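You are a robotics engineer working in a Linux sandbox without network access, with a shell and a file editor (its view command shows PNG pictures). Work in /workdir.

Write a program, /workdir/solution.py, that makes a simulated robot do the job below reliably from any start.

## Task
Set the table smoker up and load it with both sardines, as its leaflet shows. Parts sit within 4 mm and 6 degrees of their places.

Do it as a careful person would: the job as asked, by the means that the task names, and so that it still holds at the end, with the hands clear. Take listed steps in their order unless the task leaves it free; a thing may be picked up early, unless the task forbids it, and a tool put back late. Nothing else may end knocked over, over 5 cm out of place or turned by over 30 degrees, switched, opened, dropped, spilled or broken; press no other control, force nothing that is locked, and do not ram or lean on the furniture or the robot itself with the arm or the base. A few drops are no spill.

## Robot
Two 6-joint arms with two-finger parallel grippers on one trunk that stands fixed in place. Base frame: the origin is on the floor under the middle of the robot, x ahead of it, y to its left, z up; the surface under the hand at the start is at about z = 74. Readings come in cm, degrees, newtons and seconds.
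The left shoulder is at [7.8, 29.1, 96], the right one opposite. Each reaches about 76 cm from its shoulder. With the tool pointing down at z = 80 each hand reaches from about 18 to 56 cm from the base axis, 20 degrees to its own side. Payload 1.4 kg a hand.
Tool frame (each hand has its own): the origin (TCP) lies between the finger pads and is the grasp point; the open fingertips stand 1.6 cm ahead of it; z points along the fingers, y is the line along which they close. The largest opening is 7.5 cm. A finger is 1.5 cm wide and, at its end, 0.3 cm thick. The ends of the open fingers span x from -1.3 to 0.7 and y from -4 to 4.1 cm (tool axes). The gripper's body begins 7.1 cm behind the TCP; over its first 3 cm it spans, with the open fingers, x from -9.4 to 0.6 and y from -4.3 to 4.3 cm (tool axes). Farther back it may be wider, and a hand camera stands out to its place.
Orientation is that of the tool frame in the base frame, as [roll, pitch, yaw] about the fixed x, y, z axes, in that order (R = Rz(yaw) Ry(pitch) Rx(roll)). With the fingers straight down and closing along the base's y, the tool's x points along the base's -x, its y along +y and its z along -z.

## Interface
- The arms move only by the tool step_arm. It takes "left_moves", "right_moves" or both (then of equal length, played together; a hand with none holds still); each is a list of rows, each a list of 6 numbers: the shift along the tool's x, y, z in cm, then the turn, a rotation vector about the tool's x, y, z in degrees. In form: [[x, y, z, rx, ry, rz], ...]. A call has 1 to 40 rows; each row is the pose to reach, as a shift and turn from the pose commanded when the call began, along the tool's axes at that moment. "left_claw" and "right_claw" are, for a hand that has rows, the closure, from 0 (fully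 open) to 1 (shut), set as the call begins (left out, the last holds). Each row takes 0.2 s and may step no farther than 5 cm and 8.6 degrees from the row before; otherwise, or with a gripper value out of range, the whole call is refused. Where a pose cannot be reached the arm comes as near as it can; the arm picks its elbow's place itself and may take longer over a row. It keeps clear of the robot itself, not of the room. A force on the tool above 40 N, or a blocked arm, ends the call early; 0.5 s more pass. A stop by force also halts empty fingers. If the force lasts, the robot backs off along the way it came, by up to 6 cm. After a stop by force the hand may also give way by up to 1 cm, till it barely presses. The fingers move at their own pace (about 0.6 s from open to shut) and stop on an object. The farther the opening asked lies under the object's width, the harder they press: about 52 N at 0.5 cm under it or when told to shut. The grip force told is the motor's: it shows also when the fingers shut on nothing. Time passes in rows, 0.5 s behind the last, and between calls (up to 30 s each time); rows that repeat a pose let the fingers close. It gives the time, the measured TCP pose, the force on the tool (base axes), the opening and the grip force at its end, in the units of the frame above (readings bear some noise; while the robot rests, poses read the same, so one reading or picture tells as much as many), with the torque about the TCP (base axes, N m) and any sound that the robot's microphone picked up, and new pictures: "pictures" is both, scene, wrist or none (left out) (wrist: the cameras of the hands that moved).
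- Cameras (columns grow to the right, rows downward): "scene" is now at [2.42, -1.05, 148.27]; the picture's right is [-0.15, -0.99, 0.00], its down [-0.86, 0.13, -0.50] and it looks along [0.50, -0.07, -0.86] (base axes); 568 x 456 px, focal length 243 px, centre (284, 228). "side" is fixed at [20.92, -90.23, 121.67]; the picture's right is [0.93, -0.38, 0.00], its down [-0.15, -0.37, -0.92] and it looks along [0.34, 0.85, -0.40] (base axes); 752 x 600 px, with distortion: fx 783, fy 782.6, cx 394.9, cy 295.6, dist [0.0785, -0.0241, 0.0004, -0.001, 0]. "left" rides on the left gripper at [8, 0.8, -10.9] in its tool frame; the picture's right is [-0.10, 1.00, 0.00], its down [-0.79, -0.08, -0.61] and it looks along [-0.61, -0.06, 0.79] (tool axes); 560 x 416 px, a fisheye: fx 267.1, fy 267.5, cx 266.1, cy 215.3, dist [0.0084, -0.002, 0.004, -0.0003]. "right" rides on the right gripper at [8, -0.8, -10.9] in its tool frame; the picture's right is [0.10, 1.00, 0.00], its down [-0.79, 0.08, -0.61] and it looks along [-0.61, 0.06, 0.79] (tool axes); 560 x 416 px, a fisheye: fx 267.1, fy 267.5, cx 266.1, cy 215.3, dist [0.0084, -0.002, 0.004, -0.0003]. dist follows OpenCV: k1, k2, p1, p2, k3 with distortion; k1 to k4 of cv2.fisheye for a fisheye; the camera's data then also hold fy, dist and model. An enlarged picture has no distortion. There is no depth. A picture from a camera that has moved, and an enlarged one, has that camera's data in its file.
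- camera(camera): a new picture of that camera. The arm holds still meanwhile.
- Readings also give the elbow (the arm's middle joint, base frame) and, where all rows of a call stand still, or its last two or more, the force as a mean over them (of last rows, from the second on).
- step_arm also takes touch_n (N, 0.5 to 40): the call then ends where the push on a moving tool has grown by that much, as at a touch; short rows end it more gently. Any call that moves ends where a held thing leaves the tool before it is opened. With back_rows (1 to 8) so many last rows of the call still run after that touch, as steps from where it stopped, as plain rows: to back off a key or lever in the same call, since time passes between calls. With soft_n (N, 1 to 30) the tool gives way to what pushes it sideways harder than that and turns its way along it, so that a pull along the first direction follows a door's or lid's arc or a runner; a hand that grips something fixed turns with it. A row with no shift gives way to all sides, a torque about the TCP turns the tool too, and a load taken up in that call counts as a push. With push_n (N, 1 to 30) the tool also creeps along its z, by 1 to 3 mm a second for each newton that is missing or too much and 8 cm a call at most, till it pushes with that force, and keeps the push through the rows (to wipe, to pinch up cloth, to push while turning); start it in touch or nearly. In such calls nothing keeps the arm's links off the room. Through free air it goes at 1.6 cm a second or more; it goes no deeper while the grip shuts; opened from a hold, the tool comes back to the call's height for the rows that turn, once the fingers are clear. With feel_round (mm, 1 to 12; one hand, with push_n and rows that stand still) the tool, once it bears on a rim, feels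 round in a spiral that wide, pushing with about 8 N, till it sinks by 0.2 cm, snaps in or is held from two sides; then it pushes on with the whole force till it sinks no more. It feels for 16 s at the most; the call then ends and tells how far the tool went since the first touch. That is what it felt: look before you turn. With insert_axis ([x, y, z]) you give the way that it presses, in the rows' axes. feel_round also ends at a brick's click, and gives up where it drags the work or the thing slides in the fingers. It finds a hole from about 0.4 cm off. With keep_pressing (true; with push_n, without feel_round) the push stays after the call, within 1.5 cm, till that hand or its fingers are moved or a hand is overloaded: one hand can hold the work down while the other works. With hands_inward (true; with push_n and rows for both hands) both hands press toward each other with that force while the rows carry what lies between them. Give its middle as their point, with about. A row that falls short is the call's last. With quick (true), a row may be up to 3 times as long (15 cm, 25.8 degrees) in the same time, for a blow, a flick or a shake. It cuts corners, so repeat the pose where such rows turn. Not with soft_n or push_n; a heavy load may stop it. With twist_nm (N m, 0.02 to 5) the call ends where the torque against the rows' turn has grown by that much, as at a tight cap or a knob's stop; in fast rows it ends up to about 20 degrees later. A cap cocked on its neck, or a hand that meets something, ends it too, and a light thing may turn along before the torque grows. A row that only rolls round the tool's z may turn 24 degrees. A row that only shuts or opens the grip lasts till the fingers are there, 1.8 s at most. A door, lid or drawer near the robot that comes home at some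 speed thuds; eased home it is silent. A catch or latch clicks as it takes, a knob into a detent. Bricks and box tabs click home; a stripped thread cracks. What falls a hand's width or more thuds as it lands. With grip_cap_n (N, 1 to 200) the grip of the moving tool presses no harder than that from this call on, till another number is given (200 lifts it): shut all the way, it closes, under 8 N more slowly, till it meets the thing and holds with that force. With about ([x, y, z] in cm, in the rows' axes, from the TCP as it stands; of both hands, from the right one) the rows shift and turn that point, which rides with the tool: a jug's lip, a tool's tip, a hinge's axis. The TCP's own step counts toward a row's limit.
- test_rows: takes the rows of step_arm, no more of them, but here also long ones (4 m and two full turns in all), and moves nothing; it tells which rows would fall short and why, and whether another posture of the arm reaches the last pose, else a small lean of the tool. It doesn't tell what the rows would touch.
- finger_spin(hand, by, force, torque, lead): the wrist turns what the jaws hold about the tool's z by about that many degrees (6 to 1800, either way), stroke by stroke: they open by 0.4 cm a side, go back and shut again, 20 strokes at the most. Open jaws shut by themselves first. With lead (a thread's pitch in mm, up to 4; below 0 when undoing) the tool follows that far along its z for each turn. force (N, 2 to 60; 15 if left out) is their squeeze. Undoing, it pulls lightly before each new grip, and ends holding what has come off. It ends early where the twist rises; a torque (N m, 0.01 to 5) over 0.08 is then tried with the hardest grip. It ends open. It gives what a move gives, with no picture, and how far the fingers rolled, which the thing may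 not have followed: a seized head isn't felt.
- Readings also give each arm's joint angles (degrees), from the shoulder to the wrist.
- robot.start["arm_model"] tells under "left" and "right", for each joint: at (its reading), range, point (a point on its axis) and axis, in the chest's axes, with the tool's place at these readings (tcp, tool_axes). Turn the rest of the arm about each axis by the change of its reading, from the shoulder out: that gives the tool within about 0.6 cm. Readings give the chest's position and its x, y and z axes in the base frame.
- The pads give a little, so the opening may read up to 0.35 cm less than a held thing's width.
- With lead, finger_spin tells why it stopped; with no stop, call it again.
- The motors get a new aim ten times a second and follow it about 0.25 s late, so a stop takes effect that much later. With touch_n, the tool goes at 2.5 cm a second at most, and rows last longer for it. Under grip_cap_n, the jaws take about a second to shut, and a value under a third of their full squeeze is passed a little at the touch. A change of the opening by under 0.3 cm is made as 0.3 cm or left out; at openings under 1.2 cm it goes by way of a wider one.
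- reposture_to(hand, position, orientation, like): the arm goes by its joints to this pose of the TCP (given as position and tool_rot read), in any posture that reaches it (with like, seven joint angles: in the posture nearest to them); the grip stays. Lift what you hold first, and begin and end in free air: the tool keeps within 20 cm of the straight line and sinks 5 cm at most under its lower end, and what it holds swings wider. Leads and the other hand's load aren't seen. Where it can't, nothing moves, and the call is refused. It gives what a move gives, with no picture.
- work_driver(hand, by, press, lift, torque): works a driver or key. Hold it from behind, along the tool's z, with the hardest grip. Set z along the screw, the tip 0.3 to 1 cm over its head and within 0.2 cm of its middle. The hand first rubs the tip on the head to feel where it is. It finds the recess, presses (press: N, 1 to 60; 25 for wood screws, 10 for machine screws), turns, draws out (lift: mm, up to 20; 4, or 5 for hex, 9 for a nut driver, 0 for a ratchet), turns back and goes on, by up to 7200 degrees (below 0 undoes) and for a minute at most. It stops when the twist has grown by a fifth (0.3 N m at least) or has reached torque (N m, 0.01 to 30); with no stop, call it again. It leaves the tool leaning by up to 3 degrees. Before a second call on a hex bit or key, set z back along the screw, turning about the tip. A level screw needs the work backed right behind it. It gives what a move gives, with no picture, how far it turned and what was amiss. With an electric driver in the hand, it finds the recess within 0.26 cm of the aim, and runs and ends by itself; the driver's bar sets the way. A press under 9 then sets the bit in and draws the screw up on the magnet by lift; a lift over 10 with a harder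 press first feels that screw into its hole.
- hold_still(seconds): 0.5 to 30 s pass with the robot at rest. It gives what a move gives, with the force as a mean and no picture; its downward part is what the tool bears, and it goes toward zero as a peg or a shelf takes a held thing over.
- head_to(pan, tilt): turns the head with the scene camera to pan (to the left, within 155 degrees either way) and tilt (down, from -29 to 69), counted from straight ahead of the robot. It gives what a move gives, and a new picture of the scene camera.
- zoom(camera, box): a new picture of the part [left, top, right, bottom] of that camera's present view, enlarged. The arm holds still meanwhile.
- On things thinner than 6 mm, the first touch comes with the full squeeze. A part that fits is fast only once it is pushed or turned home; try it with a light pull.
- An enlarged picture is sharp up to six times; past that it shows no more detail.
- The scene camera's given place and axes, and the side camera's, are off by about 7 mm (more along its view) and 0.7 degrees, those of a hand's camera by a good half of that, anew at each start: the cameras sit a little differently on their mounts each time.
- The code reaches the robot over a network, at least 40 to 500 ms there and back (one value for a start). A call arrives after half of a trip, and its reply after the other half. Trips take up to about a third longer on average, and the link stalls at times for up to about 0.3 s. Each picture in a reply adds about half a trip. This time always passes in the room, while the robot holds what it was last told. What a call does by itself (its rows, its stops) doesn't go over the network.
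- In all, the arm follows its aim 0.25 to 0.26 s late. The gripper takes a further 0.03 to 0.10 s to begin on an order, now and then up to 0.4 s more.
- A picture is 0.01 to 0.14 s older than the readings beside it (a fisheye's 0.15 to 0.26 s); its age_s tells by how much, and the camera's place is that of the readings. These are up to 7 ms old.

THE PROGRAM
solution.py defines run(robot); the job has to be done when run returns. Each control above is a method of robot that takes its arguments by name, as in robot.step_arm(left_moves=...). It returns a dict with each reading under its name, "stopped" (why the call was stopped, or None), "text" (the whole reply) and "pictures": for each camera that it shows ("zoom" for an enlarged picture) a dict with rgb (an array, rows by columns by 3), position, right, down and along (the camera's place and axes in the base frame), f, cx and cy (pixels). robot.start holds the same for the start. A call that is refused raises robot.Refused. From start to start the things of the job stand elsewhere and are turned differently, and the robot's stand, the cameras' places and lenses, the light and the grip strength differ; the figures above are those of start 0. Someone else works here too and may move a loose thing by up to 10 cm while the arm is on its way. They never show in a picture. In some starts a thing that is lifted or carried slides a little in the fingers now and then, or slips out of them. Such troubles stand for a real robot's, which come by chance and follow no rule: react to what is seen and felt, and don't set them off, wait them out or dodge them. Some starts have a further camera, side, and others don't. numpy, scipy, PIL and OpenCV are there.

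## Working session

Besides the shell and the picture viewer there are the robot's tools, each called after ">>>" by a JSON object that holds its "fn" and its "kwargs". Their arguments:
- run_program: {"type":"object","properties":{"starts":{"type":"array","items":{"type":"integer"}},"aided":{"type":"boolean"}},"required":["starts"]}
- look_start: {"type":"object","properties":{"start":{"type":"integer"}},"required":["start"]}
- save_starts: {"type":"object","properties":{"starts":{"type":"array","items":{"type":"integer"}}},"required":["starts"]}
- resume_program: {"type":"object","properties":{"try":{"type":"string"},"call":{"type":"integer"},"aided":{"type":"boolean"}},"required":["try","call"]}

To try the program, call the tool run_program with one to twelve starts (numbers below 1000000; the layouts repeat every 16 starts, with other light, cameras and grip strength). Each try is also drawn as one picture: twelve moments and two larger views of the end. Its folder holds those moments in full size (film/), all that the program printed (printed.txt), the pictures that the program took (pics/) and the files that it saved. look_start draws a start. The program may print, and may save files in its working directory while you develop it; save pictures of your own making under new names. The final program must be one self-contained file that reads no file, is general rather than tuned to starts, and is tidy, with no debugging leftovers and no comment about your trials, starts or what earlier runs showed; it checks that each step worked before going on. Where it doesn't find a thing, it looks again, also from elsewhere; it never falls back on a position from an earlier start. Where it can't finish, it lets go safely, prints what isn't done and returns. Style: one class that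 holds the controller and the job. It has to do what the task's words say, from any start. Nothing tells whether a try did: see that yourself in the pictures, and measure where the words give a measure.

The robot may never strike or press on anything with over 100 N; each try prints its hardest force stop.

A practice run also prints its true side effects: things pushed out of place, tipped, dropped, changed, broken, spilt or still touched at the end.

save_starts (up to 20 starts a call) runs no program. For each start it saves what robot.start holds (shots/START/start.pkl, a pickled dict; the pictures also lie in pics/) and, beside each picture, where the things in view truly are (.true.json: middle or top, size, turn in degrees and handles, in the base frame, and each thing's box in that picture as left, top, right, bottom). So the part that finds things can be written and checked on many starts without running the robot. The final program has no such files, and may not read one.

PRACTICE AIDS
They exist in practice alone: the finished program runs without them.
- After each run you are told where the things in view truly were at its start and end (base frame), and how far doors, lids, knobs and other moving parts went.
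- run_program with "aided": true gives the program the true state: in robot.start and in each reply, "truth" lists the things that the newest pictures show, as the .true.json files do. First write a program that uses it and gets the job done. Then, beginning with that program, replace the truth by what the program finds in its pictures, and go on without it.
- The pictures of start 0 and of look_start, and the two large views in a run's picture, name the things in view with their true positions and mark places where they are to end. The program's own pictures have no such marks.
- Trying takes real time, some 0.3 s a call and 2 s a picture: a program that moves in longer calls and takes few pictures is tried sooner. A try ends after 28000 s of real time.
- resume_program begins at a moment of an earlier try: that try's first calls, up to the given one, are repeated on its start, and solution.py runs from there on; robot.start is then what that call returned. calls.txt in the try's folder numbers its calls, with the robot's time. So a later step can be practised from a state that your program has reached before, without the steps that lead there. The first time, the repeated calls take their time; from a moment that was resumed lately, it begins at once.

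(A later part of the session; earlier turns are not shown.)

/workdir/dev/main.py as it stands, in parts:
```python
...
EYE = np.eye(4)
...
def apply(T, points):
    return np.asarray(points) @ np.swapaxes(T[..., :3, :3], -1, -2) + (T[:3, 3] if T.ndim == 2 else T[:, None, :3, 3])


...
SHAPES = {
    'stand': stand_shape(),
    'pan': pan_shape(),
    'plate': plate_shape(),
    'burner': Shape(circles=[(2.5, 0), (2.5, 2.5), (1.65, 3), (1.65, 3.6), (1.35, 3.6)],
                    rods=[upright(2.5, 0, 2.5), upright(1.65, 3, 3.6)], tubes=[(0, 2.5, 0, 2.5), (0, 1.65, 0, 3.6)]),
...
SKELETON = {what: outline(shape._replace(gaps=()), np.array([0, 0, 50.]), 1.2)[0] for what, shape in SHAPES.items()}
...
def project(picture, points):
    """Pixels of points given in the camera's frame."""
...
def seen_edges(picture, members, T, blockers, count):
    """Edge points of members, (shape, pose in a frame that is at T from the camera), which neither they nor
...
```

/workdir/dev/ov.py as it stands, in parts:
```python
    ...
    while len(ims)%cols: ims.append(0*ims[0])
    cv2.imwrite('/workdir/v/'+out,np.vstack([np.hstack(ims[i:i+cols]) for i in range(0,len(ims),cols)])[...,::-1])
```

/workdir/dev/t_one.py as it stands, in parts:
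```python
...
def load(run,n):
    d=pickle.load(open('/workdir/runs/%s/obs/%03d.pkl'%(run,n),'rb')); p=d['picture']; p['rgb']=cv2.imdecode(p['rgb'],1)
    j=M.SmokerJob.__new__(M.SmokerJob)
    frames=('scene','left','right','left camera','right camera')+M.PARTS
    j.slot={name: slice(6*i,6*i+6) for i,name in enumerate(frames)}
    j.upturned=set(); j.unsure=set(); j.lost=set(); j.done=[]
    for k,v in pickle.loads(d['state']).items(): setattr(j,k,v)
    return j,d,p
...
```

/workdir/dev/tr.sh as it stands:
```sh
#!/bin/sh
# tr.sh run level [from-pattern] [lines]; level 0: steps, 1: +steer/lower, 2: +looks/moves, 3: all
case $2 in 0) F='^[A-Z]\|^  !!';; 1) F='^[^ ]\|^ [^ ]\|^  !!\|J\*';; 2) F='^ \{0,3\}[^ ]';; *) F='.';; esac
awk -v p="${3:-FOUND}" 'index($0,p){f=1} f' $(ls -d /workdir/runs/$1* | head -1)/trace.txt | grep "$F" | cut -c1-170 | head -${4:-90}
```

>>> {"fn": "run_program", "kwargs": {"starts": [200,201,202,203,204,205,206,207,208,209,210,211], "aided": true}}

```text
start 200: the program ran to its end; ended at 1010 s after 526 calls; force stops 0; side effects: none; picture: runs/043_start200/film.png
truly, at the start (base frame, cm): smoker stand middle [50.9, 3.8, 77.7], turned -94.0 degrees; spirit burner middle [35.7, -9.0, 75.8], turned -126.0 degrees; smoke pan middle [53.0, 26.9, 77.9], turned -93.0 degrees; wood chip cup middle [51.7, -12.7, 75.0], turned -82.0 degrees; drip plate middle [52.2, -23.5, 75.7], turned 6.0 degrees; wire rack middle [31.2, -26.6, 75.5], turned -120.0 degrees; sardine middle [29.1, 6.3, 75.2], turned -91.0 degrees; sardine middle [34.7, 6.2, 75.2], turned -91.0 degrees; smoker lid middle [36.8, 27.3, 75.9], turned -90.0 degrees; sardine tray middle [31.9, 6.2, 74.4], turned -91.0 degrees; wall clamp middle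 [32.4, -43.3, 76.5], turned 0.0 degrees; end wall middle [37.2, -44.0, 78.5], turned -90.0 degrees
truly, at the end (base frame, cm): smoker stand middle [45.1, 2.2, 77.7], turned -94.0 degrees; spirit burner middle [45.0, 2.2, 76.4], turned -55.0 degrees; smoke pan middle [45.2, 2.1, 84.1], turned -94.0 degrees; wood chip cup middle [45.3, 2.1, 81.6], turned 168.0 degrees; drip plate middle [45.1, 2.1, 82.3], turned 86.0 degrees; wire rack middle [45.2, 2.2, 85.7], turned -94.0 degrees; sardine middle [42.4, 2.4, 85.4], turned -94.0 degrees; sardine middle [47.9, 1.9, 85.4], turned -93.0 degrees; smoker lid middle [45.1, 2.0, 89.2], turned -94.0 degrees; wall clamp middle [32.4, -43.3, 76.5], turned 0.0 degrees; end wall middle [37.2, -44.0, 78.5], turned -90.0 degrees; wall clamp middle [32.4, -53.7, 76.5], turned 0.0 degrees; long wall middle [42.0, -48.5, 78.5], turned -90.0 degrees; end wall middle [37.2, -53.0, 78.5], turned -90.0 degrees; draining rack middle [39.6, -48.5, 75.0], turned -90.0 degrees; long wall middle [46.8, -48.5, 78.5], turned -90.0 degrees
done 8 looks 231 real 1427 [(215, 'pan is not where it was'), (1003, 'The smoker is set up and loaded.')]

start 201: the program ran to its end; ended at 1057 s after 650 calls; force stops 0; side effects: none; picture: runs/043_start201/film.png
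truly, at the start (base frame, cm): smoker stand middle [58.1, 1.2, 77.7], turned 97.0 degrees; spirit burner middle [45.1, -7.8, 75.8], turned -102.0 degrees; smoke pan middle [58.0, 28.6, 77.9], turned -94.0 degrees; wood chip cup middle [36.2, -7.9, 75.0], turned 71.0 degrees; drip plate middle [59.9, -22.4, 75.7], turned -3.0 degrees; wire rack middle [42.8, -24.7, 75.5], turned -85.0 degrees; sardine middle [37.6, 5.9, 75.2], turned -84.0 degrees; sardine middle [43.2, 6.4, 75.2], turned -84.0 degrees; smoker lid middle [39.8, 29.5, 75.9], turned -173.0 degrees; wall clamp middle [42.4, -43.3, 76.5], turned 0.0 degrees; end wall middle [47.2, -44.0, 78.5], turned -90.0 degrees; wall clamp middle [42.4, -53.7, 76.5], turned 0.0 degrees; sardine tray middle [40.4, 6.2, 74.4], turned -84.0 degrees; end wall middle [47.2, -53.0, 78.5], turned -90.0 degrees; long wall middle [52.0, -48.5, 78.5], turned -90.0 degrees; draining rack middle [49.6, -48.5, 75.0], turned -90.0 degrees
truly, at the end (base frame, cm): smoker stand middle [55.6, -8.2, 77.7], turned 13.0 degrees; spirit burner middle [55.5, -8.1, 76.4], turned -133.0 degrees; smoke pan middle [55.5, -8.2, 84.1], turned -167.0 degrees; wood chip cup middle [55.5, -8.1, 81.6], turned 128.0 degrees; drip plate middle [55.7, -8.0, 82.3], turned 13.0 degrees; wire rack middle [55.7, -8.1, 85.7], turned 13.0 degrees; sardine middle [54.9, -5.5, 85.4], turned -167.0 degrees; sardine middle [56.1, -11.0, 85.4], turned -167.0 degrees; smoker lid middle [55.7, -8.1, 89.2], turned -167.0 degrees; wall clamp middle [42.4, -43.3, 76.5], turned 0.0 degrees; end wall middle [47.2, -44.0, 78.5], turned -90.0 degrees; wall clamp middle [42.4, -53.7, 76.5], turned 0.0 degrees; end wall middle [47.2, -53.0, 78.5], turned -90.0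 degrees; long wall middle [52.0, -48.5, 78.5], turned -90.0 degrees; draining rack middle [49.6, -48.5, 75.0], turned -90.0 degrees; long wall middle [56.8, -48.5, 78.5], turned -90.0 degrees
done 8 looks 270 real 1682 [(213, 'left  21 (left hand): arm was blocked; command'), (736, 'put sardine 1'), (942, 'lid is not where it was'), (1054, 'The smoker is set up and loaded.')]

start 202: the program ran to its end; ended at 1078 s after 688 calls; force stops 0; side effects: none; picture: runs/043_start202/film.png
truly, at the start (base frame, cm): smoker stand middle [59.7, -6.7, 77.7], turned -91.0 degrees; spirit burner middle [46.1, -17.8, 75.8], turned -91.0 degrees; smoke pan middle [59.8, 18.3, 77.9], turned -78.0 degrees; wood chip cup middle [37.5, -17.5, 75.0], turned -79.0 degrees; drip plate middle [57.5, -34.7, 75.7], turned -44.0 degrees; wire rack middle [38.7, -30.8, 75.5], turned -88.0 degrees; sardine middle [36.4, -2.8, 75.2], turned -95.0 degrees; sardine middle [42.0, -3.3, 75.2], turned -95.0 degrees; smoker lid middle [41.8, 17.8, 75.9], turned -104.0 degrees; sardine tray middle [39.2, -3.1, 74.4], turned -95.0 degrees
truly, at the end (base frame, cm): smoker stand middle [54.2, -18.4, 77.7], turned 163.0 degrees; spirit burner middle [54.2, -18.3, 76.4], turned -108.0 degrees; smoke pan middle [54.3, -18.3, 84.1], turned 163.0 degrees; wood chip cup middle [54.3, -18.3, 81.6], turned -112.0 degrees; drip plate middle [54.3, -18.4, 82.3], turned -17.0 degrees; wire rack middle [54.3, -18.4, 85.7], turned -17.0 degrees; sardine middle [53.5, -21.0, 85.4], turned 163.0 degrees; sardine middle [55.2, -15.8, 85.4], turned 163.0 degrees; smoker lid middle [54.3, -18.4, 89.2], turned 163.0 degrees; wall clamp middle [42.4, -53.3, 76.5], turned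 0.0 degrees; end wall middle [47.2, -54.0, 78.5], turned -90.0 degrees; wall clamp middle [42.4, -63.7, 76.5], turned 0.0 degrees; end wall middle [47.2, -63.0, 78.5], turned -90.0 degrees; long wall middle [52.0, -58.5, 78.5], turned -90.0 degrees; draining rack middle [49.6, -58.5, 75.0], turned -90.0 degrees; long wall middle [56.8, -58.5, 78.5], turned -90.0 degrees
done 8 looks 298 real 1649 [(237, 'put pan'), (409, 'reseat pan'), (1038, 'reseat lid'), (1074, 'The smoker is set up and loaded.')]

start 203: the program ran to its end; ended at 1396 s after 785 calls; force stops 0; side effects: none; picture: runs/043_start203/film.png
truly, at the start (base frame, cm): smoker stand middle [62.3, -0.5, 77.7], turned -87.0 degrees; spirit burner middle [46.4, -11.7, 75.8], turned -91.0 degrees; smoke pan middle [54.7, 23.9, 77.9], turned -93.0 degrees; wood chip cup middle [37.2, -12.9, 75.0], turned -75.0 degrees; drip plate middle [61.6, -24.4, 75.7], turned -89.0 degrees; wire rack middle [39.7, -28.8, 75.5], turned -82.0 degrees; sardine middle [42.1, 1.9, 75.2], turned -84.0 degrees; sardine middle [47.6, 2.4, 75.2], turned -84.0 degrees; smoker lid middle [38.5, 22.5, 75.9], turned -83.0 degrees; sardine tray middle [44.8, 2.2, 74.4], turned -84.0 degrees
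truly, at the end (base frame, cm): smoker stand middle [54.9, -14.2, 77.7], turned -173.0 degrees; spirit burner middle [54.9, -14.1, 76.4], turned -114.0 degrees; smoke pan middle [55.0, -14.1, 84.1], turned 7.0 degrees; wood chip cup middle [55.1, -14.1, 81.6], turned -173.0 degrees; drip plate middle [55.0, -14.0, 82.3], turned -172.0 degrees; wire rack middle [55.1, -14.0, 85.7], turned 7.0 degrees; sardine middle [54.5, -11.3, 85.4], turned 7.0 degrees; sardine middle [37.4, -27.8, 75.1], turned 55.0 degrees; smoker lid middle [38.5, 22.5, 75.9], turned -83.0 degrees; wall clamp middle [42.4, -48.3, 76.5], turned 0.0 degrees; end wall middle [47.2, -49.0, 78.5], turned -90.0 degrees; wall clamp middle [42.4, -58.7, 76.5], turned 0.0 degrees; end wall middle [47.2, -58.0, 78.5], turned -90.0 degrees; long wall middle [52.0, -53.5, 78.5], turned -90.0 degrees; draining rack middle [49.6, -53.5, 75.0], turned -90.0 degrees; long wall middle [56.8, -53.5, 78.5], turned -90.0 degrees
done 6 looks 349 real 1927 [(144, 'put plate'), (328, 'right  6 (right hand): held thing left tool; c'), (381, 'put pan'), (823, 'put sardine 1'), (965, 'put sardine 2'), (1036, 'right  26 (right hand): held thing left tool; '), (1081, 'sardine 2 is not where it was'), (1114, 'sardine 2 is not where it was'), (1150, 'sardine 2 is not where it was'), (1197, 'put sardine 2'), (1207, 'right  40 (right hand): held thing left tool; '), (1257, 'right  10 (right hand): held thing left tool; '), (1300, 'right  7 (right hand): held thing left tool; c'), (1326, 'sardine 2 is not where it was'), (1372, 'sardine 2 is not where it was'), (1389, 'sardine 2 is not where it was'), (1396, 'Not done: sardine 2, lid')]

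start 204: the program ran to its end; ended at 1483 s after 703 calls; force stops 0; side effects: none; picture: runs/043_start204/film.png
truly, at the start (base frame, cm): smoker stand middle [55.0, -5.6, 77.7], turned -99.0 degrees; spirit burner middle [41.8, -15.8, 75.8], turned -71.0 degrees; smoke pan middle [53.1, 23.1, 77.9], turned -73.0 degrees; wood chip cup middle [32.6, -17.0, 75.0], turned -137.0 degrees; drip plate middle [62.9, -29.6, 75.7], turned -110.0 degrees; wire rack middle [42.0, -32.1, 75.5], turned -93.0 degrees; sardine middle [34.2, 1.5, 75.2], turned -92.0 degrees; sardine middle [39.8, 1.3, 75.2], turned -92.0 degrees; smoker lid middle [33.6, 24.1, 75.9], turned -72.0 degrees; sardine tray middle [37.0, 1.4, 74.4], turned -92.0 degrees; wall clamp middle [37.4, -48.3, 76.5], turned 0.0 degrees; end wall middle [42.2, -49.0, 78.5], turned -90.0 degrees
truly, at the end (base frame, cm): smoker stand middle [48.9, -11.4, 77.7], turned -99.0 degrees; spirit burner middle [49.0, -11.4, 76.4], turned -19.0 degrees; smoke pan middle [48.9, -11.5, 84.1], turned -99.0 degrees; wood chip cup middle [48.9, -11.6, 81.6], turned 107.0 degrees; drip plate middle [49.0, -11.6, 82.3], turned -100.0 degrees; wire rack middle [48.9, -11.4, 85.7], turned -99.0 degrees; sardine middle [49.4, 30.4, 75.1], turned 44.0 degrees; sardine middle [39.8, 1.3, 75.2], turned -92.0 degrees; smoker lid middle [33.6, 24.1, 75.9], turned -72.0 degrees; wall clamp middle [37.4, -48.3, 76.5], turned 0.0 degrees; end wall middle [42.2, -49.0, 78.5], turned -90.0 degrees; wall clamp middle [37.4, -58.7, 76.5], turned 0.0 degrees; long wall middle [47.0, -53.5, 78.5], turned -90.0 degrees; end wall middle [42.2, -58.0, 78.5], turned -90.0 degrees; draining rack middle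 [44.6, -53.5, 75.0], turned -90.0 degrees; long wall middle [51.8, -53.5, 78.5], turned -90.0 degrees
done 5 looks 306 real 1893 [(138, 'fingers shut to 4.83 cm on stand'), (185, 'fingers shut to 4.8 cm on stand'), (237, 'fingers shut to 4.64 cm on stand'), (649, 'right  4 (right hand): held thing left tool; c'), (812, 'reseat rack'), (878, 'right  8 (right hand): held thing left tool; c'), (938, 'put sardine 1'), (1031, 'put sardine 1'), (1124, 'put sardine 1'), (1216, 'sardine 1 is not where it was'), (1225, 'no hand can move sardine 1'), (1281, 'put sardine 1'), (1296, 'left  18 (left hand): held thing left tool; co'), (1349, 'sardine 1 is not where it was'), (1371, 'sardine 1 is not where it was'), (1392, 'sardine 1 is not where it was'), (1413, 'sardine 1 is not where it was'), (1440, 'sardine 1 is not where it was'), (1474, 'sardine 1 is not where it was'), (1483, 'Not done: sardine 1, sardine 2, lid')]

start 205: the program ran to its end; ended at 875 s after 548 calls; force stops 0; side effects: none; picture: runs/043_start205/film.png
truly, at the start (base frame, cm): smoker stand middle [52.0, 4.6, 77.7], turned -98.0 degrees; spirit burner middle [48.1, -12.6, 75.8], turned 22.0 degrees; smoke pan middle [51.3, 29.4, 77.9], turned -86.0 degrees; wood chip cup middle [29.2, -7.1, 75.0], turned -95.0 degrees; drip plate middle [63.0, -30.8, 75.7], turned -72.0 degrees; wire rack middle [36.1, -23.5, 75.5], turned -84.0 degrees; sardine middle [32.4, 5.9, 75.2], turned -90.0 degrees; sardine middle [38.0, 5.9, 75.2], turned -90.0 degrees; smoker lid middle [35.5, 26.5, 75.9], turned -91.0 degrees; sardine tray middle [35.2, 5.9, 74.4], turned -90.0 degrees; wall clamp middle [37.4, -43.3, 76.5], turned 0.0 degrees
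truly, at the end (base frame, cm): smoker stand middle [48.2, -4.6, 77.7], turned -114.0 degrees; spirit burner middle [48.2, -4.7, 76.4], turned 90.0 degrees; smoke pan middle [48.2, -4.6, 84.1], turned -114.0 degrees; wood chip cup middle [48.2, -4.5, 81.6], turned -178.0 degrees; drip plate middle [48.2, -4.5, 82.3], turned -114.0 degrees; wire rack middle [48.3, -4.5, 85.7], turned -114.0 degrees; sardine middle [50.8, -5.7, 85.4], turned -114.0 degrees; sardine middle [45.6, -3.4, 85.4], turned -114.0 degrees; smoker lid middle [48.2, -4.7, 89.2], turned -114.0 degrees; wall clamp middle [37.4, -43.3, 76.5], turned 0.0 degrees; end wall middle [42.2, -44.0, 78.5], turned -90.0 degrees; wall clamp middle [37.4, -53.7, 76.5], turned 0.0 degrees; end wall middle [42.2, -53.0, 78.5], turned -90.0 degrees; long wall middle [47.0, -48.5, 78.5], turned -90.0 degrees; draining rack middle [44.6, -48.5, 75.0], turned -90.0 degrees; long wall middle [51.8, -48.5, 78.5], turned -90.0 degrees
done 8 looks 243 real 1380 [(406, 'right  34 (right hand): held thing left tool; '), (870, 'The smoker is set up and loaded.')]

start 206: the program ran to its end; ended at 837 s after 493 calls; force stops 0; side effects: none; picture: runs/043_start206/film.png
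truly, at the start (base frame, cm): smoker stand middle [52.0, -6.0, 77.7], turned -84.0 degrees; spirit burner middle [40.6, -16.3, 75.8], turned -90.0 degrees; smoke pan middle [55.3, 18.1, 77.9], turned -79.0 degrees; wood chip cup middle [33.3, -21.1, 75.0], turned 170.0 degrees; drip plate middle [55.0, -25.6, 75.7], turned 171.0 degrees; wire rack middle [34.9, -35.8, 75.5], turned -25.0 degrees; sardine middle [32.1, -2.1, 75.2], turned -90.0 degrees; sardine middle [37.7, -2.1, 75.2], turned -90.0 degrees; smoker lid middle [35.3, 17.3, 75.9], turned -89.0 degrees; sardine tray middle [34.9, -2.1, 74.4], turned -90.0 degrees; wall clamp middle [37.4, -53.3, 76.5], turned 0.0 degrees
truly, at the end (base frame, cm): smoker stand middle [49.9, -6.3, 77.7], turned -100.0 degrees; spirit burner middle [49.8, -6.3, 76.4], turned -69.0 degrees; smoke pan middle [49.9, -6.3, 84.1], turned -100.0 degrees; wood chip cup middle [50.0, -6.3, 81.6], turned -140.0 degrees; drip plate middle [49.8, -6.2, 82.3], turned -100.0 degrees; wire rack middle [49.9, -6.2, 85.7], turned 80.0 degrees; sardine middle [47.1, -5.8, 85.4], turned -100.0 degrees; sardine middle [52.7, -6.6, 85.4], turned -100.0 degrees; smoker lid middle [50.0, -6.3, 89.2], turned -100.0 degrees; wall clamp middle [37.4, -53.3, 76.5], turned 0.0 degrees; end wall middle [42.2, -54.0, 78.5], turned -90.0 degrees; long wall middle [47.0, -58.5, 78.5], turned -90.0 degrees; wall clamp middle [37.4, -63.7, 76.5], turned 0.0 degrees; end wall middle [42.2, -63.0, 78.5], turned -90.0 degrees; draining rack middle [44.6, -58.5, 75.0], turned -90.0 degrees; long wall middle [51.8, -58.5, 78.5], turned -90.0 degrees
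done 8 looks 217 real 1290 [(832, 'The smoker is set up and loaded.')]

start 207: the program ran to its end; ended at 917 s after 545 calls; force stops 0; side effects: none; picture: runs/043_start207/film.png
truly, at the start (base frame, cm): smoker stand middle [54.2, 1.4, 77.7], turned -180.0 degrees; spirit burner middle [43.1, -11.6, 75.8], turned 19.0 degrees; smoke pan middle [52.1, 24.0, 77.9], turned -92.0 degrees; wood chip cup middle [31.8, -11.0, 75.0], turned 33.0 degrees; drip plate middle [54.1, -24.6, 75.7], turned -82.0 degrees; wire rack middle [36.2, -29.5, 75.5], turned -65.0 degrees; sardine middle [29.6, 5.5, 75.2], turned -90.0 degrees; sardine middle [35.2, 5.5, 75.2], turned -90.0 degrees; smoker lid middle [33.9, 25.5, 75.9], turned -93.0 degrees; sardine tray middle [32.4, 5.5, 74.4], turned -90.0 degrees; wall clamp middle [37.4, -48.3, 76.5], turned 0.0 degrees; end wall middle [42.2, -49.0, 78.5], turned -90.0 degrees
truly, at the end (base frame, cm): smoker stand middle [44.9, -5.0, 77.7], turned -104.0 degrees; spirit burner middle [44.8, -5.0, 76.4], turned 126.0 degrees; smoke pan middle [44.8, -5.0, 84.1], turned -104.0 degrees; wood chip cup middle [44.8, -5.0, 81.6], turned -115.0 degrees; drip plate middle [44.7, -5.0, 82.3], turned -104.0 degrees; wire rack middle [44.8, -5.1, 85.7], turned 75.0 degrees; sardine middle [47.4, -5.8, 85.4], turned -104.0 degrees; sardine middle [42.1, -4.5, 85.4], turned -104.0 degrees; smoker lid middle [44.7, -5.1, 89.2], turned -104.0 degrees; wall clamp middle [37.4, -48.3, 76.5], turned 0.0 degrees; end wall middle [42.2, -49.0, 78.5], turned -90.0 degrees; wall clamp middle [37.4, -58.7, 76.5], turned 0.0 degrees; long wall middle [47.0, -53.5, 78.5], turned -90.0 degrees; end wall middle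 [42.2, -58.0, 78.5], turned -90.0 degrees; draining rack middle [44.6, -53.5, 75.0], turned -90.0 degrees; long wall middle [51.8, -53.5, 78.5], turned -90.0 degrees
done 8 looks 236 real 1431 [(912, 'The smoker is set up and loaded.')]

start 208: the program ran to its end; ended at 823 s after 515 calls; force stops 0; side effects: none; picture: runs/043_start208/film.png
truly, at the start (base frame, cm): smoker stand middle [54.5, -3.8, 77.7], turned 105.0 degrees; spirit burner middle [42.4, -20.0, 75.8], turned -109.0 degrees; smoke pan middle [58.3, 24.1, 77.9], turned -1.0 degrees; wood chip cup middle [30.6, -17.7, 75.0], turned -75.0 degrees; drip plate middle [55.8, -34.2, 75.7], turned -70.0 degrees; wire rack middle [38.6, -34.7, 75.5], turned 91.0 degrees; sardine middle [34.7, -3.1, 75.2], turned -87.0 degrees; sardine middle [40.3, -2.8, 75.2], turned -87.0 degrees; smoker lid middle [36.7, 19.3, 75.9], turned -96.0 degrees; wall clamp middle [37.4, -53.3, 76.5], turned 0.0 degrees; end wall middle [42.2, -54.0, 78.5], turned -90.0 degrees; sardine tray middle [37.5, -3.0, 74.4], turned -87.0 degrees; wall clamp middle [37.4, -63.7, 76.5], turned 0.0 degrees; end wall middle [42.2, -63.0, 78.5], turned -90.0 degrees; long wall middle [47.0, -58.5, 78.5], turned -90.0 degrees; draining rack middle [44.6, -58.5, 75.0], turned -90.0 degrees
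truly, at the end (base frame, cm): smoker stand middle [50.7, -15.4, 77.7], turned 75.0 degrees; spirit burner middle [50.7, -15.3, 76.4], turned -37.0 degrees; smoke pan middle [50.7, -15.5, 84.1], turned -105.0 degrees; wood chip cup middle [50.8, -15.4, 81.6], turned -150.0 degrees; drip plate middle [50.9, -15.4, 82.3], turned -106.0 degrees; wire rack middle [50.6, -15.5, 85.7], turned -105.0 degrees; sardine middle [53.4, -16.0, 85.4], turned -107.0 degrees; sardine middle [48.0, -14.8, 85.4], turned -106.0 degrees; smoker lid middle [50.6, -15.4, 89.2], turned -105.0 degrees; wall clamp middle [37.4, -53.3, 76.5], turned 0.0 degrees; end wall middle [42.2, -54.0, 78.5], turned -90.0 degrees; wall clamp middle [37.4, -63.7, 76.5], turned 0.0 degrees; long wall middle [47.0, -58.5, 78.5], turned -90.0 degrees; end wall middle [42.2, -63.0, 78.5], turned -90.0 degrees; draining rack middle [44.6, -58.5, 75.0], turned -90.0 degrees; long wall middle [51.8, -58.5, 78.5], turned -90.0 degrees
done 8 looks 220 real 1311 [(154, 'right  7 (right hand): held thing left tool; c'), (819, 'The smoker is set up and loaded.')]

start 209: the program ran to its end; ended at 824 s after 549 calls; force stops 0; side effects: none; picture: runs/043_start209/film.png
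truly, at the start (base frame, cm): smoker stand middle [51.6, 5.3, 77.7], turned -83.0 degrees; spirit burner middle [38.2, -5.9, 75.8], turned -178.0 degrees; smoke pan middle [47.5, 29.0, 77.9], turned -88.0 degrees; wood chip cup middle [30.9, -6.1, 75.0], turned -163.0 degrees; drip plate middle [57.3, -20.9, 75.7], turned 109.0 degrees; wire rack middle [39.1, -19.8, 75.5], turned -176.0 degrees; sardine middle [27.9, 9.9, 75.2], turned -86.0 degrees; sardine middle [33.5, 10.3, 75.2], turned -86.0 degrees; smoker lid middle [28.1, 34.6, 75.9], turned -85.0 degrees; sardine tray middle [30.7, 10.1, 74.4], turned -86.0 degrees; wall clamp middle [32.4, -38.3, 76.5], turned 0.0 degrees; end wall middle [37.2, -39.0, 78.5], turned -90.0 degrees; table smoker leaflet middle [76.3, 11.0, 87.3], turned -90.0 degrees
truly, at the end (base frame, cm): smoker stand middle [46.0, 3.2, 77.7], turned -83.0 degrees; spirit burner middle [46.0, 3.3, 76.4], turned -94.0 degrees; smoke pan middle [46.0, 3.2, 84.1], turned -83.0 degrees; wood chip cup middle [46.0, 3.2, 81.6], turned -50.0 degrees; drip plate middle [46.1, 3.0, 82.3], turned 97.0 degrees; wire rack middle [46.2, 3.0, 85.7], turned -83.0 degrees; sardine middle [43.3, 2.7, 85.4], turned -83.0 degrees; sardine middle [48.8, 3.6, 85.4], turned -81.0 degrees; smoker lid middle [46.1, 3.1, 89.2], turned -83.0 degrees; wall clamp middle [32.4, -38.3, 76.5], turned 0.0 degrees; end wall middle [37.2, -39.0, 78.5], turned -90.0 degrees; wall clamp middle [32.4, -48.7, 76.5], turned 0.0 degrees; end wall middle [37.2, -48.0, 78.5], turned -90.0 degrees; long wall middle [42.0, -43.5, 78.5], turned -90.0 degrees; draining rack middle [39.6, -43.5, 75.0], turned -90.0 degrees; long wall middle [46.8, -43.5, 78.5], turned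 -90.0 degrees
done 8 looks 241 real 1334 [(718, 'reseat sardine 2'), (821, 'The smoker is set up and loaded.')]

start 210: the program ran to its end; ended at 801 s after 498 calls; force stops 0; side effects: none; picture: runs/043_start210/film.png
truly, at the start (base frame, cm): smoker stand middle [50.1, -5.3, 77.7], turned 116.0 degrees; spirit burner middle [35.4, -12.3, 75.8], turned -86.0 degrees; smoke pan middle [45.0, 23.3, 77.9], turned -99.0 degrees; wood chip cup middle [27.3, -11.8, 75.0], turned -71.0 degrees; drip plate middle [52.0, -28.1, 75.7], turned -163.0 degrees; wire rack middle [31.6, -31.2, 75.5], turned -115.0 degrees; sardine middle [26.3, 1.8, 75.2], turned -90.0 degrees; sardine middle [31.9, 1.8, 75.2], turned -90.0 degrees; smoker lid middle [28.2, 21.9, 75.9], turned -84.0 degrees; sardine tray middle [29.1, 1.8, 74.4], turned -90.0 degrees; wall clamp middle [32.4, -48.3, 76.5], turned 0.0 degrees; end wall middle [37.2, -49.0, 78.5], turned -90.0 degrees
truly, at the end (base frame, cm): smoker stand middle [44.9, -5.3, 77.7], turned 72.0 degrees; spirit burner middle [45.0, -5.4, 76.4], turned -59.0 degrees; smoke pan middle [44.9, -5.3, 84.1], turned -108.0 degrees; wood chip cup middle [45.0, -5.3, 81.6], turned -164.0 degrees; drip plate middle [44.8, -5.4, 82.3], turned -108.0 degrees; wire rack middle [45.0, -5.5, 85.7], turned -108.0 degrees; sardine middle [42.3, -4.6, 85.4], turned -108.0 degrees; sardine middle [47.9, -6.2, 85.4], turned -106.0 degrees; smoker lid middle [45.0, -5.4, 89.2], turned -108.0 degrees; wall clamp middle [32.4, -48.3, 76.5], turned 0.0 degrees; end wall middle [37.2, -49.0, 78.5], turned -90.0 degrees; long wall middle [42.0, -53.5, 78.5], turned -90.0 degrees; end wall middle [37.2, -58.0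, 78.5], turned -90.0 degrees; wall clamp middle [32.4, -58.7, 76.5], turned 0.0 degrees; draining rack middle [39.6, -53.5, 75.0], turned -90.0 degrees; long wall middle [46.8, -53.5, 78.5], turned -90.0 degrees
done 8 looks 223 real 1278 [(366, 'plate is not where it was'), (796, 'The smoker is set up and loaded.')]

start 211: the program ran to its end; ended at 834 s after 488 calls; force stops 0; side effects: none; picture: runs/043_start211/film.png
truly, at the start (base frame, cm): smoker stand middle [47.2, 4.9, 77.7], turned -94.0 degrees; spirit burner middle [48.2, -11.0, 75.8], turned 172.0 degrees; smoke pan middle [52.1, 30.2, 77.9], turned 82.0 degrees; wood chip cup middle [57.3, -15.6, 75.0], turned 163.0 degrees; drip plate middle [40.2, -23.9, 75.7], turned 94.0 degrees; wire rack middle [26.2, -21.5, 75.5], turned -98.0 degrees; sardine middle [28.1, -1.2, 75.2], turned -100.0 degrees; sardine middle [33.6, -2.2, 75.2], turned -100.0 degrees; smoker lid middle [34.4, 29.5, 75.9], turned 73.0 degrees; sardine tray middle [30.9, -1.7, 74.4], turned -100.0 degrees; wall clamp middle [32.4, -43.3, 76.5], turned 0.0 degrees; end wall middle [37.2, -44.0, 78.5], turned -90.0 degrees; table smoker leaflet middle [72.8, -2.4, 87.3], turned -88.0 degrees; long wall middle [42.0, -48.5, 78.5], turned -90.0 degrees
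truly, at the end (base frame, cm): smoker stand middle [47.2, 4.9, 77.7], turned -94.0 degrees; spirit burner middle [47.3, 4.8, 76.4], turned -132.0 degrees; smoke pan middle [47.3, 4.9, 84.1], turned 86.0 degrees; wood chip cup middle [47.3, 5.0, 81.6], turned 172.0 degrees; drip plate middle [47.5, 4.8, 82.3], turned 86.0 degrees; wire rack middle [47.3, 4.8, 85.7], turned -94.0 degrees; sardine middle [44.6, 5.0, 85.4], turned -94.0 degrees; sardine middle [50.0, 4.7, 85.4], turned -93.0 degrees; smoker lid middle [47.2, 4.8, 89.2], turned 86.0 degrees; wall clamp middle [32.4, -43.3, 76.5], turned 0.0 degrees; end wall middle [37.2, -44.0, 78.5], turned -90.0 degrees; long wall middle [42.0, -48.5, 78.5], turned -90.0 degrees; wall clamp middle [32.4, -53.7, 76.5], turned 0.0 degrees; end wall middle [37.2, -53.0, 78.5], turned -90.0 degrees; draining rack middle [39.6, -48.5, 75.0], turned -90.0 degrees; long wall middle [46.8, -48.5, 78.5], turned -90.0 degrees
done 8 looks 213 real 1253 [(828, 'The smoker is set up and loaded.')]
```

```bash
cd /workdir/dev; sh tr.sh 043_start203 3 "PICK sardine 2 right" 400 | grep -v "drive\|      ->\|  move\|^   #[0-9]* s  *$\|s  \[" | cut -c1-130 | head -120; python3 - <<'EOF'
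import pickle
for r in ('203','204'):
    tape=pickle.load(open('/workdir/runs/043_start%s/tape.pkl'%r,'rb'))[0]
    last={}
    for op,a,_ in tape:
        if op=='observe' and a[3]:
            for t in a[3]:
                if t['name']=='sardine' and t['centre'][2]<75.15 or t['name']=='sardine' and t.get('tilt',0)>20:
                    k=(tuple(round(v) for v in t['centre'][:2]),round(t['centre'][2],1),round(t['yaw']),t.get('tilt'))
                    if k not in last: last[k]=1; print(r,a[1],k)
EOF
```

```text
PICK sardine 2 right lean 20 [-1.4 0.0 1.9] side 120 t=1001
  grip right 4.3 -> 4.28 0.0
   #267 r sar2*92 [-.38 -.75 -.48][3.1 0.4 0.1] 
   #268 r sar2*86 [.01 .10 .00][0.1 -0.2 0.2] 
   #269 r sar2*86 [.00 .02 .01][0.1 -0.1 -0.0] 
 steer right 1 [.10 -.02] side 0.11 z[-.08 -.07]
 lower right 0.1 3 [.02 .00] side 0.03 z[-.04 -.03] F [-1 0 2]
   #270 r sar2*83 [-.01 -.01 .00][0.0 -0.0 0.1] 
  grip right 0.0 -> 2.59 8.1
   #271 r sar2*84 [-.01 .02 .15][-0.0 -0.4 -0.0] 
SEAT sardine 2 far [55.5 -17.2 84.6] strain 0.0
DROP sardine 2 from 90.8 [49.0 -17.5 87.2]
TROUBLE the right hand was stopped: stopped in row 26 (right hand): the held thing left the tool; 
 relax right
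  grip right 3.3 -> 3.31 0.1
   #272 r sar2*29 [.09 .23 .34][-2.0 0.0 0.3] 
   #274 s sar2 32  
   #275 s tra*100 [-.00 -.00 -.00][-0.0 -0.0 0.0] 
   #276 s sar2*23 [-.00 -.00 -.00][-0.0 0.0 -0.0] 
   #277 s sar2*69 [-.08 .05 -.03][-0.0 -0.1 -0.1] 
FOUND sar[38 -29]-45 missing 
PICK sardine 2 right lean 40 [-1.7 0.0 1.8] side 135 t=1048
  grip right 4.3 -> 4.28 0.0
   #278 r sar2*65 [.13 -.06 -.25][0.1 -1.2 0.7] 
   #279 r sar2*59 [.06 -.02 .09][0.4 0.2 -0.1] 
   #280 r sar2*48 [-.09 .02 .14][0.0 -0.1 0.0] 
 steer right 1 [.22 -.07] side 0.24 z[-.09 -.08]
 lower right 0.1 4 [.11 .06] side 0.13 z[.08 .10] F [-2 2 4]
   #281 r sar2*42 [-.08 .00 .05][-0.2 0.1 0.1] 
TROUBLE the sardine 2 is not where it was
   #284 s tra*100 [-.00 -.00 -.00][-0.0 -0.0 -0.0] 
   #285 s sar2*71 [-.00 -.00 -.00][-0.0 -0.0 -0.1] 
PICK sardine 2 left lean 50 [-1.9 0.0 1.7] side 135 t=1088
  grip left 4.3 -> 4.28 0.1
   #286 l sar2*53 [-.18 -.10 -.03][-0.7 -0.3 0.1] 
   #287 l sar2*37 [.00 .14 -.03][0.2 -0.2 -0.2] 
TROUBLE the sardine 2 is not where it was
   #290 s tra*100 [-.00 -.00 -.00][-0.0 -0.0 -0.0] 
   #291 s sar2*69 [.00 -.00 .00][-0.0 -0.0 -0.0] 
PICK sardine 2 right lean 45 [-1.8 0.0 1.8] side 135 t=1126
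  grip right 4.3 -> 4.28 0.1
   #292 r sar2*68 [.12 -.03 -.24][0.1 0.0 0.1] 
   #293 r sar2*51 [.09 .04 .07][-0.0 -0.0 -0.0] 
   #294 r sar2*42 [.00 -.03 .01][-0.2 0.0 0.1] 
TROUBLE the sardine 2 is not where it was
   #297 s tra*100 [-.00 -.00 -.00][-0.0 -0.0 -0.0] 
   #298 s sar2*70 [.00 -.00 .00][-0.0 -0.0 -0.0] 
PICK sardine 2 right lean 30 [-2.6 0.0 1.9] side 135 t=1158
  grip right 4.3 -> 4.28 0.0
   #299 r sar2*75 [-.09 .09 -.05][0.6 -0.4 -1.0] 
   #300 r sar2*60 [-.04 -.16 .09][-0.1 0.7 0.4] 
   #301 r sar2*60 [-.10 .01 .12][-0.0 -0.1 0.2] 
 steer right 2 [.18 -.14] side 0.24 z[-.12 -.05]
 lower right 0.1 4 [.07 .02] side 0.09 z[.12 .18] F [-2 1 5]
   #302 r sar2*62 [-.03 .04 .12][0.1 0.1 0.0] 
  grip right 0.0 -> 2.59 5.8
   #303 r sar2*54 [-.07 .13 .13][3.4 -1.1 -0.0] 
PUT sardine 2 [36.3 -34.0 81.3] -80
DROP sardine 2 from 91.8 [36.7 -28.9 78.0]
TROUBLE the right hand was stopped: stopped in row 40 (right hand): the held thing left the tool; 
 relax right
  grip right 3.3 -> 3.31 0.1
   #304 r sar2J*81 [-2.33 3.23 1.89][-10.5 -32.6 -11.0] 
   #307 s tra*100 [-.00 -.00 -.00][-0.0 -0.0 -0.0] 
   #308 s sar2J*78 [-.23 .12 .05][10.1 -1.9 2.5] 
PICK sardine 2 right lean 40 [-1.7 0.0 1.8] side 169 t=1219
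  grip right 4.3 -> 4.32 0.0
   #309 r sar2*77 [.48 -.02 .17][-0.4 0.5 2.4] 
   #310 r sar2*77 [-.12 .02 .12][-0.0 -0.3 0.4] 
   #311 r sar2*81 [-.03 -.03 .01][-0.0 -0.0 0.0] 
 steer right 1 [.06 -.03] side 0.08 z[-.00 .02]
 lower right 0.1 4 [.03 .00] side 0.04 z[.11 .14] F [-4 0 10]
   #312 r sar2*79 [.01 -.08 .07][-0.1 -0.2 -0.2] 
  grip right 0.0 -> 2.59 6.5
DROP sardine 2 from 77.5 [41.0 -28.6 74.1]
TROUBLE the right hand was stopped: stopped in row 10 (right hand): the held thing left the tool; 
 relax right
  grip right 3.3 -> 3.31 0.1
   #313 r sar2*15 [-.03 .30 -.16][0.7 0.5 -0.4] 
   #315 s sar2 12  
   #316 s tra*100 [-.00 -.00 -.00][-0.0 -0.0 -0.0] 
   #317 s sar2*8 [.00 .00 .00][0.0 0.0 0.0] 
   #318 s sar2*88 [-.03 .01 -.01][0.0 0.0 0.0] 
FOUND sar[41 -30]42 missing 
PICK sardine 2 right lean 20 [-1.4 0.0 1.9] side -138 t=1269
  grip right 4.3 -> 4.28 0.1
   #319 r sar2*83 [-.56 .03 .65][-1.5 -1.3 -2.5] 
   #320 r sar2*74 [-.11 .08 -.04][0.1 0.0 0.2] 
   #321 r sar2*66 [.06 .03 -.02][0.0 0.1 0.1] 
 steer right 1 [.14 -.03] side 0.15 z[-.18 -.16]
 lower right 0.1 3 [.26 -.06] side 0.28 z[.05 .09] F [-3 -1 5]
   #322 r sar2*60 [-.02 -.02 -.13][0.0 0.1 0.0] 
  grip right 0.0 -> 2.59 5.7
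   #323 r sar2J*67 [-.00 -.02 .57][-2.1 -1.5 1.3] 
SEAT sardine 2 far [55.5 -17.2 84.6] strain 0.0
DROP sardine 2 from 84.0 [41.0 -29.9 73.4]
TROUBLE the right hand was stopped: stopped in row 7 (right hand): the held thing left the tool; t
 relax right
  grip right 3.3 -> 3.31 0.0
   #324 r sar2*60 [3.72 -.51 -1.73][-5.3 12.1 -10.1] 
   #327 s tra*100 [-.00 -.00 -.00][-0.0 -0.0 -0.0] 
   #328 s sar2J*75 [-.28 -.35 -.06][5.3 4.9 -2.0] 
PICK sardine 2 right lean 20 [-1.4 0.0 1.9] side -125 t=1312
  grip right 4.3 -> 4.28 0.0
   #329 r sar2*44 [.02 -.33 .65][-0.7 -0.2 -0.1] 
   #330 r sar2*45 [-.02 .15 .04][0.2 -0.1 0.0] 
   #331 r sar2*42 [.04 .00 .01][0.0 -0.1 0.0] 
TROUBLE the sardine 2 is not where it was
   #334 s tra*100 [-.00 -.00 -.00][-0.0 -0.0 -0.0] 
   #335 s sar2*64 [.02 -.01 .00][0.0 -0.0 -0.1] 
   #336 s sar2*66 [.01 -.02 .01][-0.0 0.1 0.1] 
   #337 s sar2*60 [.28 -.23 .15][-0.0 -1.9 -2.9] 
   #338 l   
   #339 l   
   #340 l sar2*30 [.00 -.03 .06][-0.1 -0.1 -0.0] 
   #341 r   
   #342 r sar2*88 [-.01 .02 .02][0.0 0.1 -0.0] 
FOUND sar[38 -28]55 missing 
PICK sardine 2 right lean 25 [-1.5 0.0 1.9] side -125 t=1365
  grip right 4.3 -> 4.28 0.1
203 225 ((38, -10), 74.8, -59, 0)
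203 262 ((38, -18), 74.8, -59, 0)
203 272 ((38, -29), 74.7, -45, 167)
203 303 ((38, -29), 78.4, -46, 168)
203 304 ((42, -28), 74.7, -21, 167)
203 313 ((41, -30), 74.8, 42, 0)
203 324 ((37, -28), 75.1, 55, 49)
204 199 ((33, 6), 75.3, -91, 172)
204 207 ((33, 6), 79.2, -91, 173)
204 208 ((49, 31), 84.1, 77, 71)
204 210 ((49, 30), 83.3, 81, 70)
204 212 ((45, 29), 74.9, 111, 163)
204 227 ((45, 29), 78.4, 111, 162)
204 228 ((29, -13), 79.0, -80, 159)
204 230 ((30, -15), 77.0, -80, 163)
204 232 ((31, -14), 74.7, -78, 167)
204 240 ((31, -14), 78.1, -78, 167)
204 241 ((45, 26), 83.7, -78, 71)
204 242 ((45, 26), 83.7, -77, 71)
204 243 ((47, 26), 83.6, -77, 70)
204 245 ((48, 29), 74.7, -64, 167)
204 267 ((48, 28), 78.4, -64, 166)
204 268 ((49, 30), 75.1, 44, 49)
```

```bash
cd /workdir/dev; sed -n '/^def outline/,/^def /p' main.py; cat > crop.py <<'EOF'
"""crop.py out cols run:n:name[:r] ..."""
from ov import *
ims=[]
for a in sys.argv[3:]:
    run,n,name=a.split(':')[:3]; d=load(run,int(n)); p=d['picture']; T=d['after']['sardine '+name]
    px=project(p,apply(T,SKELETON['sardine'])); c=(px.min(0)+px.max(0))/2; h=max(np.ptp(px,axis=0))*.62; k=190/h
    M=np.array([[k,0,190-k*c[0]],[0,k,190-k*c[1]]]); im=cv2.warpAffine(p['rgb'],M,(380,380),flags=cv2.INTER_CUBIC)
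    if not a.endswith(':r'):
        for u,v in project(p,apply(T,seen_edges(p,[(SHAPES['sardine'],EYE)],T,[],70)[0]))@M[:,:2].T+M[:,2]: cv2.circle(im,(int(u),int(v)),1,(255,0,0),-1)
    cv2.putText(im,a[-14:],(4,16),0,.5,(255,255,0),1); ims.append(im)
cols=int(sys.argv[2])
while len(ims)%cols: ims.append(0*ims[0])
cv2.imwrite('/workdir/v/'+sys.argv[1],np.vstack([np.hstack(ims[i:i+cols]) for i in range(0,len(ims),cols)])[...,::-1])
EOF
A=043_start203; B=043_start204; python3 crop.py c.png 4 $A:268:2 $A:277:2 $A:279:2 $A:294:2 $A:319:2 $A:322:2 $A:328:2 $A:330:2 $A:342:2 $B:274:1 $B:280:1 $B:244:1
```

```text
def outline(shape, eye, step):
    """Points along the shape's edges as seen from eye, their directions, and their edges' numbers (gaps: below 0)."""
    lines = [np.array(line, float) for line in shape.lines]
    for side in (-1, 1):
        for a, b, r in shape.rods:
            ends = np.array([a, b], float)
            axis = (ends[1] - ends[0]) / np.linalg.norm(ends[1] - ends[0])
            toward = eye - ends[0] - axis * (axis @ (eye - ends[0]))
            far = max(np.linalg.norm(toward), r)
            flank = r / far * toward + side * np.sqrt(1 - (r / far) ** 2) * np.cross(axis, toward)
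            lines.append(ends + r / far * flank)
        if shape.body:
            x, r = np.array(shape.body).T
            y, z = eye[1], (eye[2] - .75) / .59
            grazing = np.arccos(np.clip((r + np.gradient(r, x) * (eye[0] - x)) / np.hypot(y, z), -.8, .8))
            a = np.arctan2(z, y) + side * grazing
            lines += [np.array(line) for line in path(*np.c_[x, r * np.cos(a), .75 + .59 * r * np.sin(a)])]
    points, ways, numbers = [], [], []
    for number, (a, b) in enumerate([*shape.gaps, *lines], -len(shape.gaps)):
        length = np.linalg.norm(b - a)
        n = max(1, int(length / step))
        points.append(a + (np.arange(n)[:, None] + .5) / n * (b - a))
        ways.append(np.tile((b - a) / length, (n, 1)))
        numbers.append(np.full(n, number))
    for number, (r, z) in enumerate(shape.circles):
        n = max(16, int(2 * np.pi * r / step))
        a = (np.arange(n) + .5) * 2 * np.pi / n
        points.append(np.c_[r * np.cos(a), r * np.sin(a), np.full(n, z)])
        ways.append(np.c_[-np.sin(a), np.cos(a), 0 * a])
        numbers.append(len(lines) + 4 * number + np.arange(n) * 4 // n)
    return np.vstack(points), np.vstack(ways), np.concatenate(numbers)


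def hidden(shape, points, eye, grow):
```

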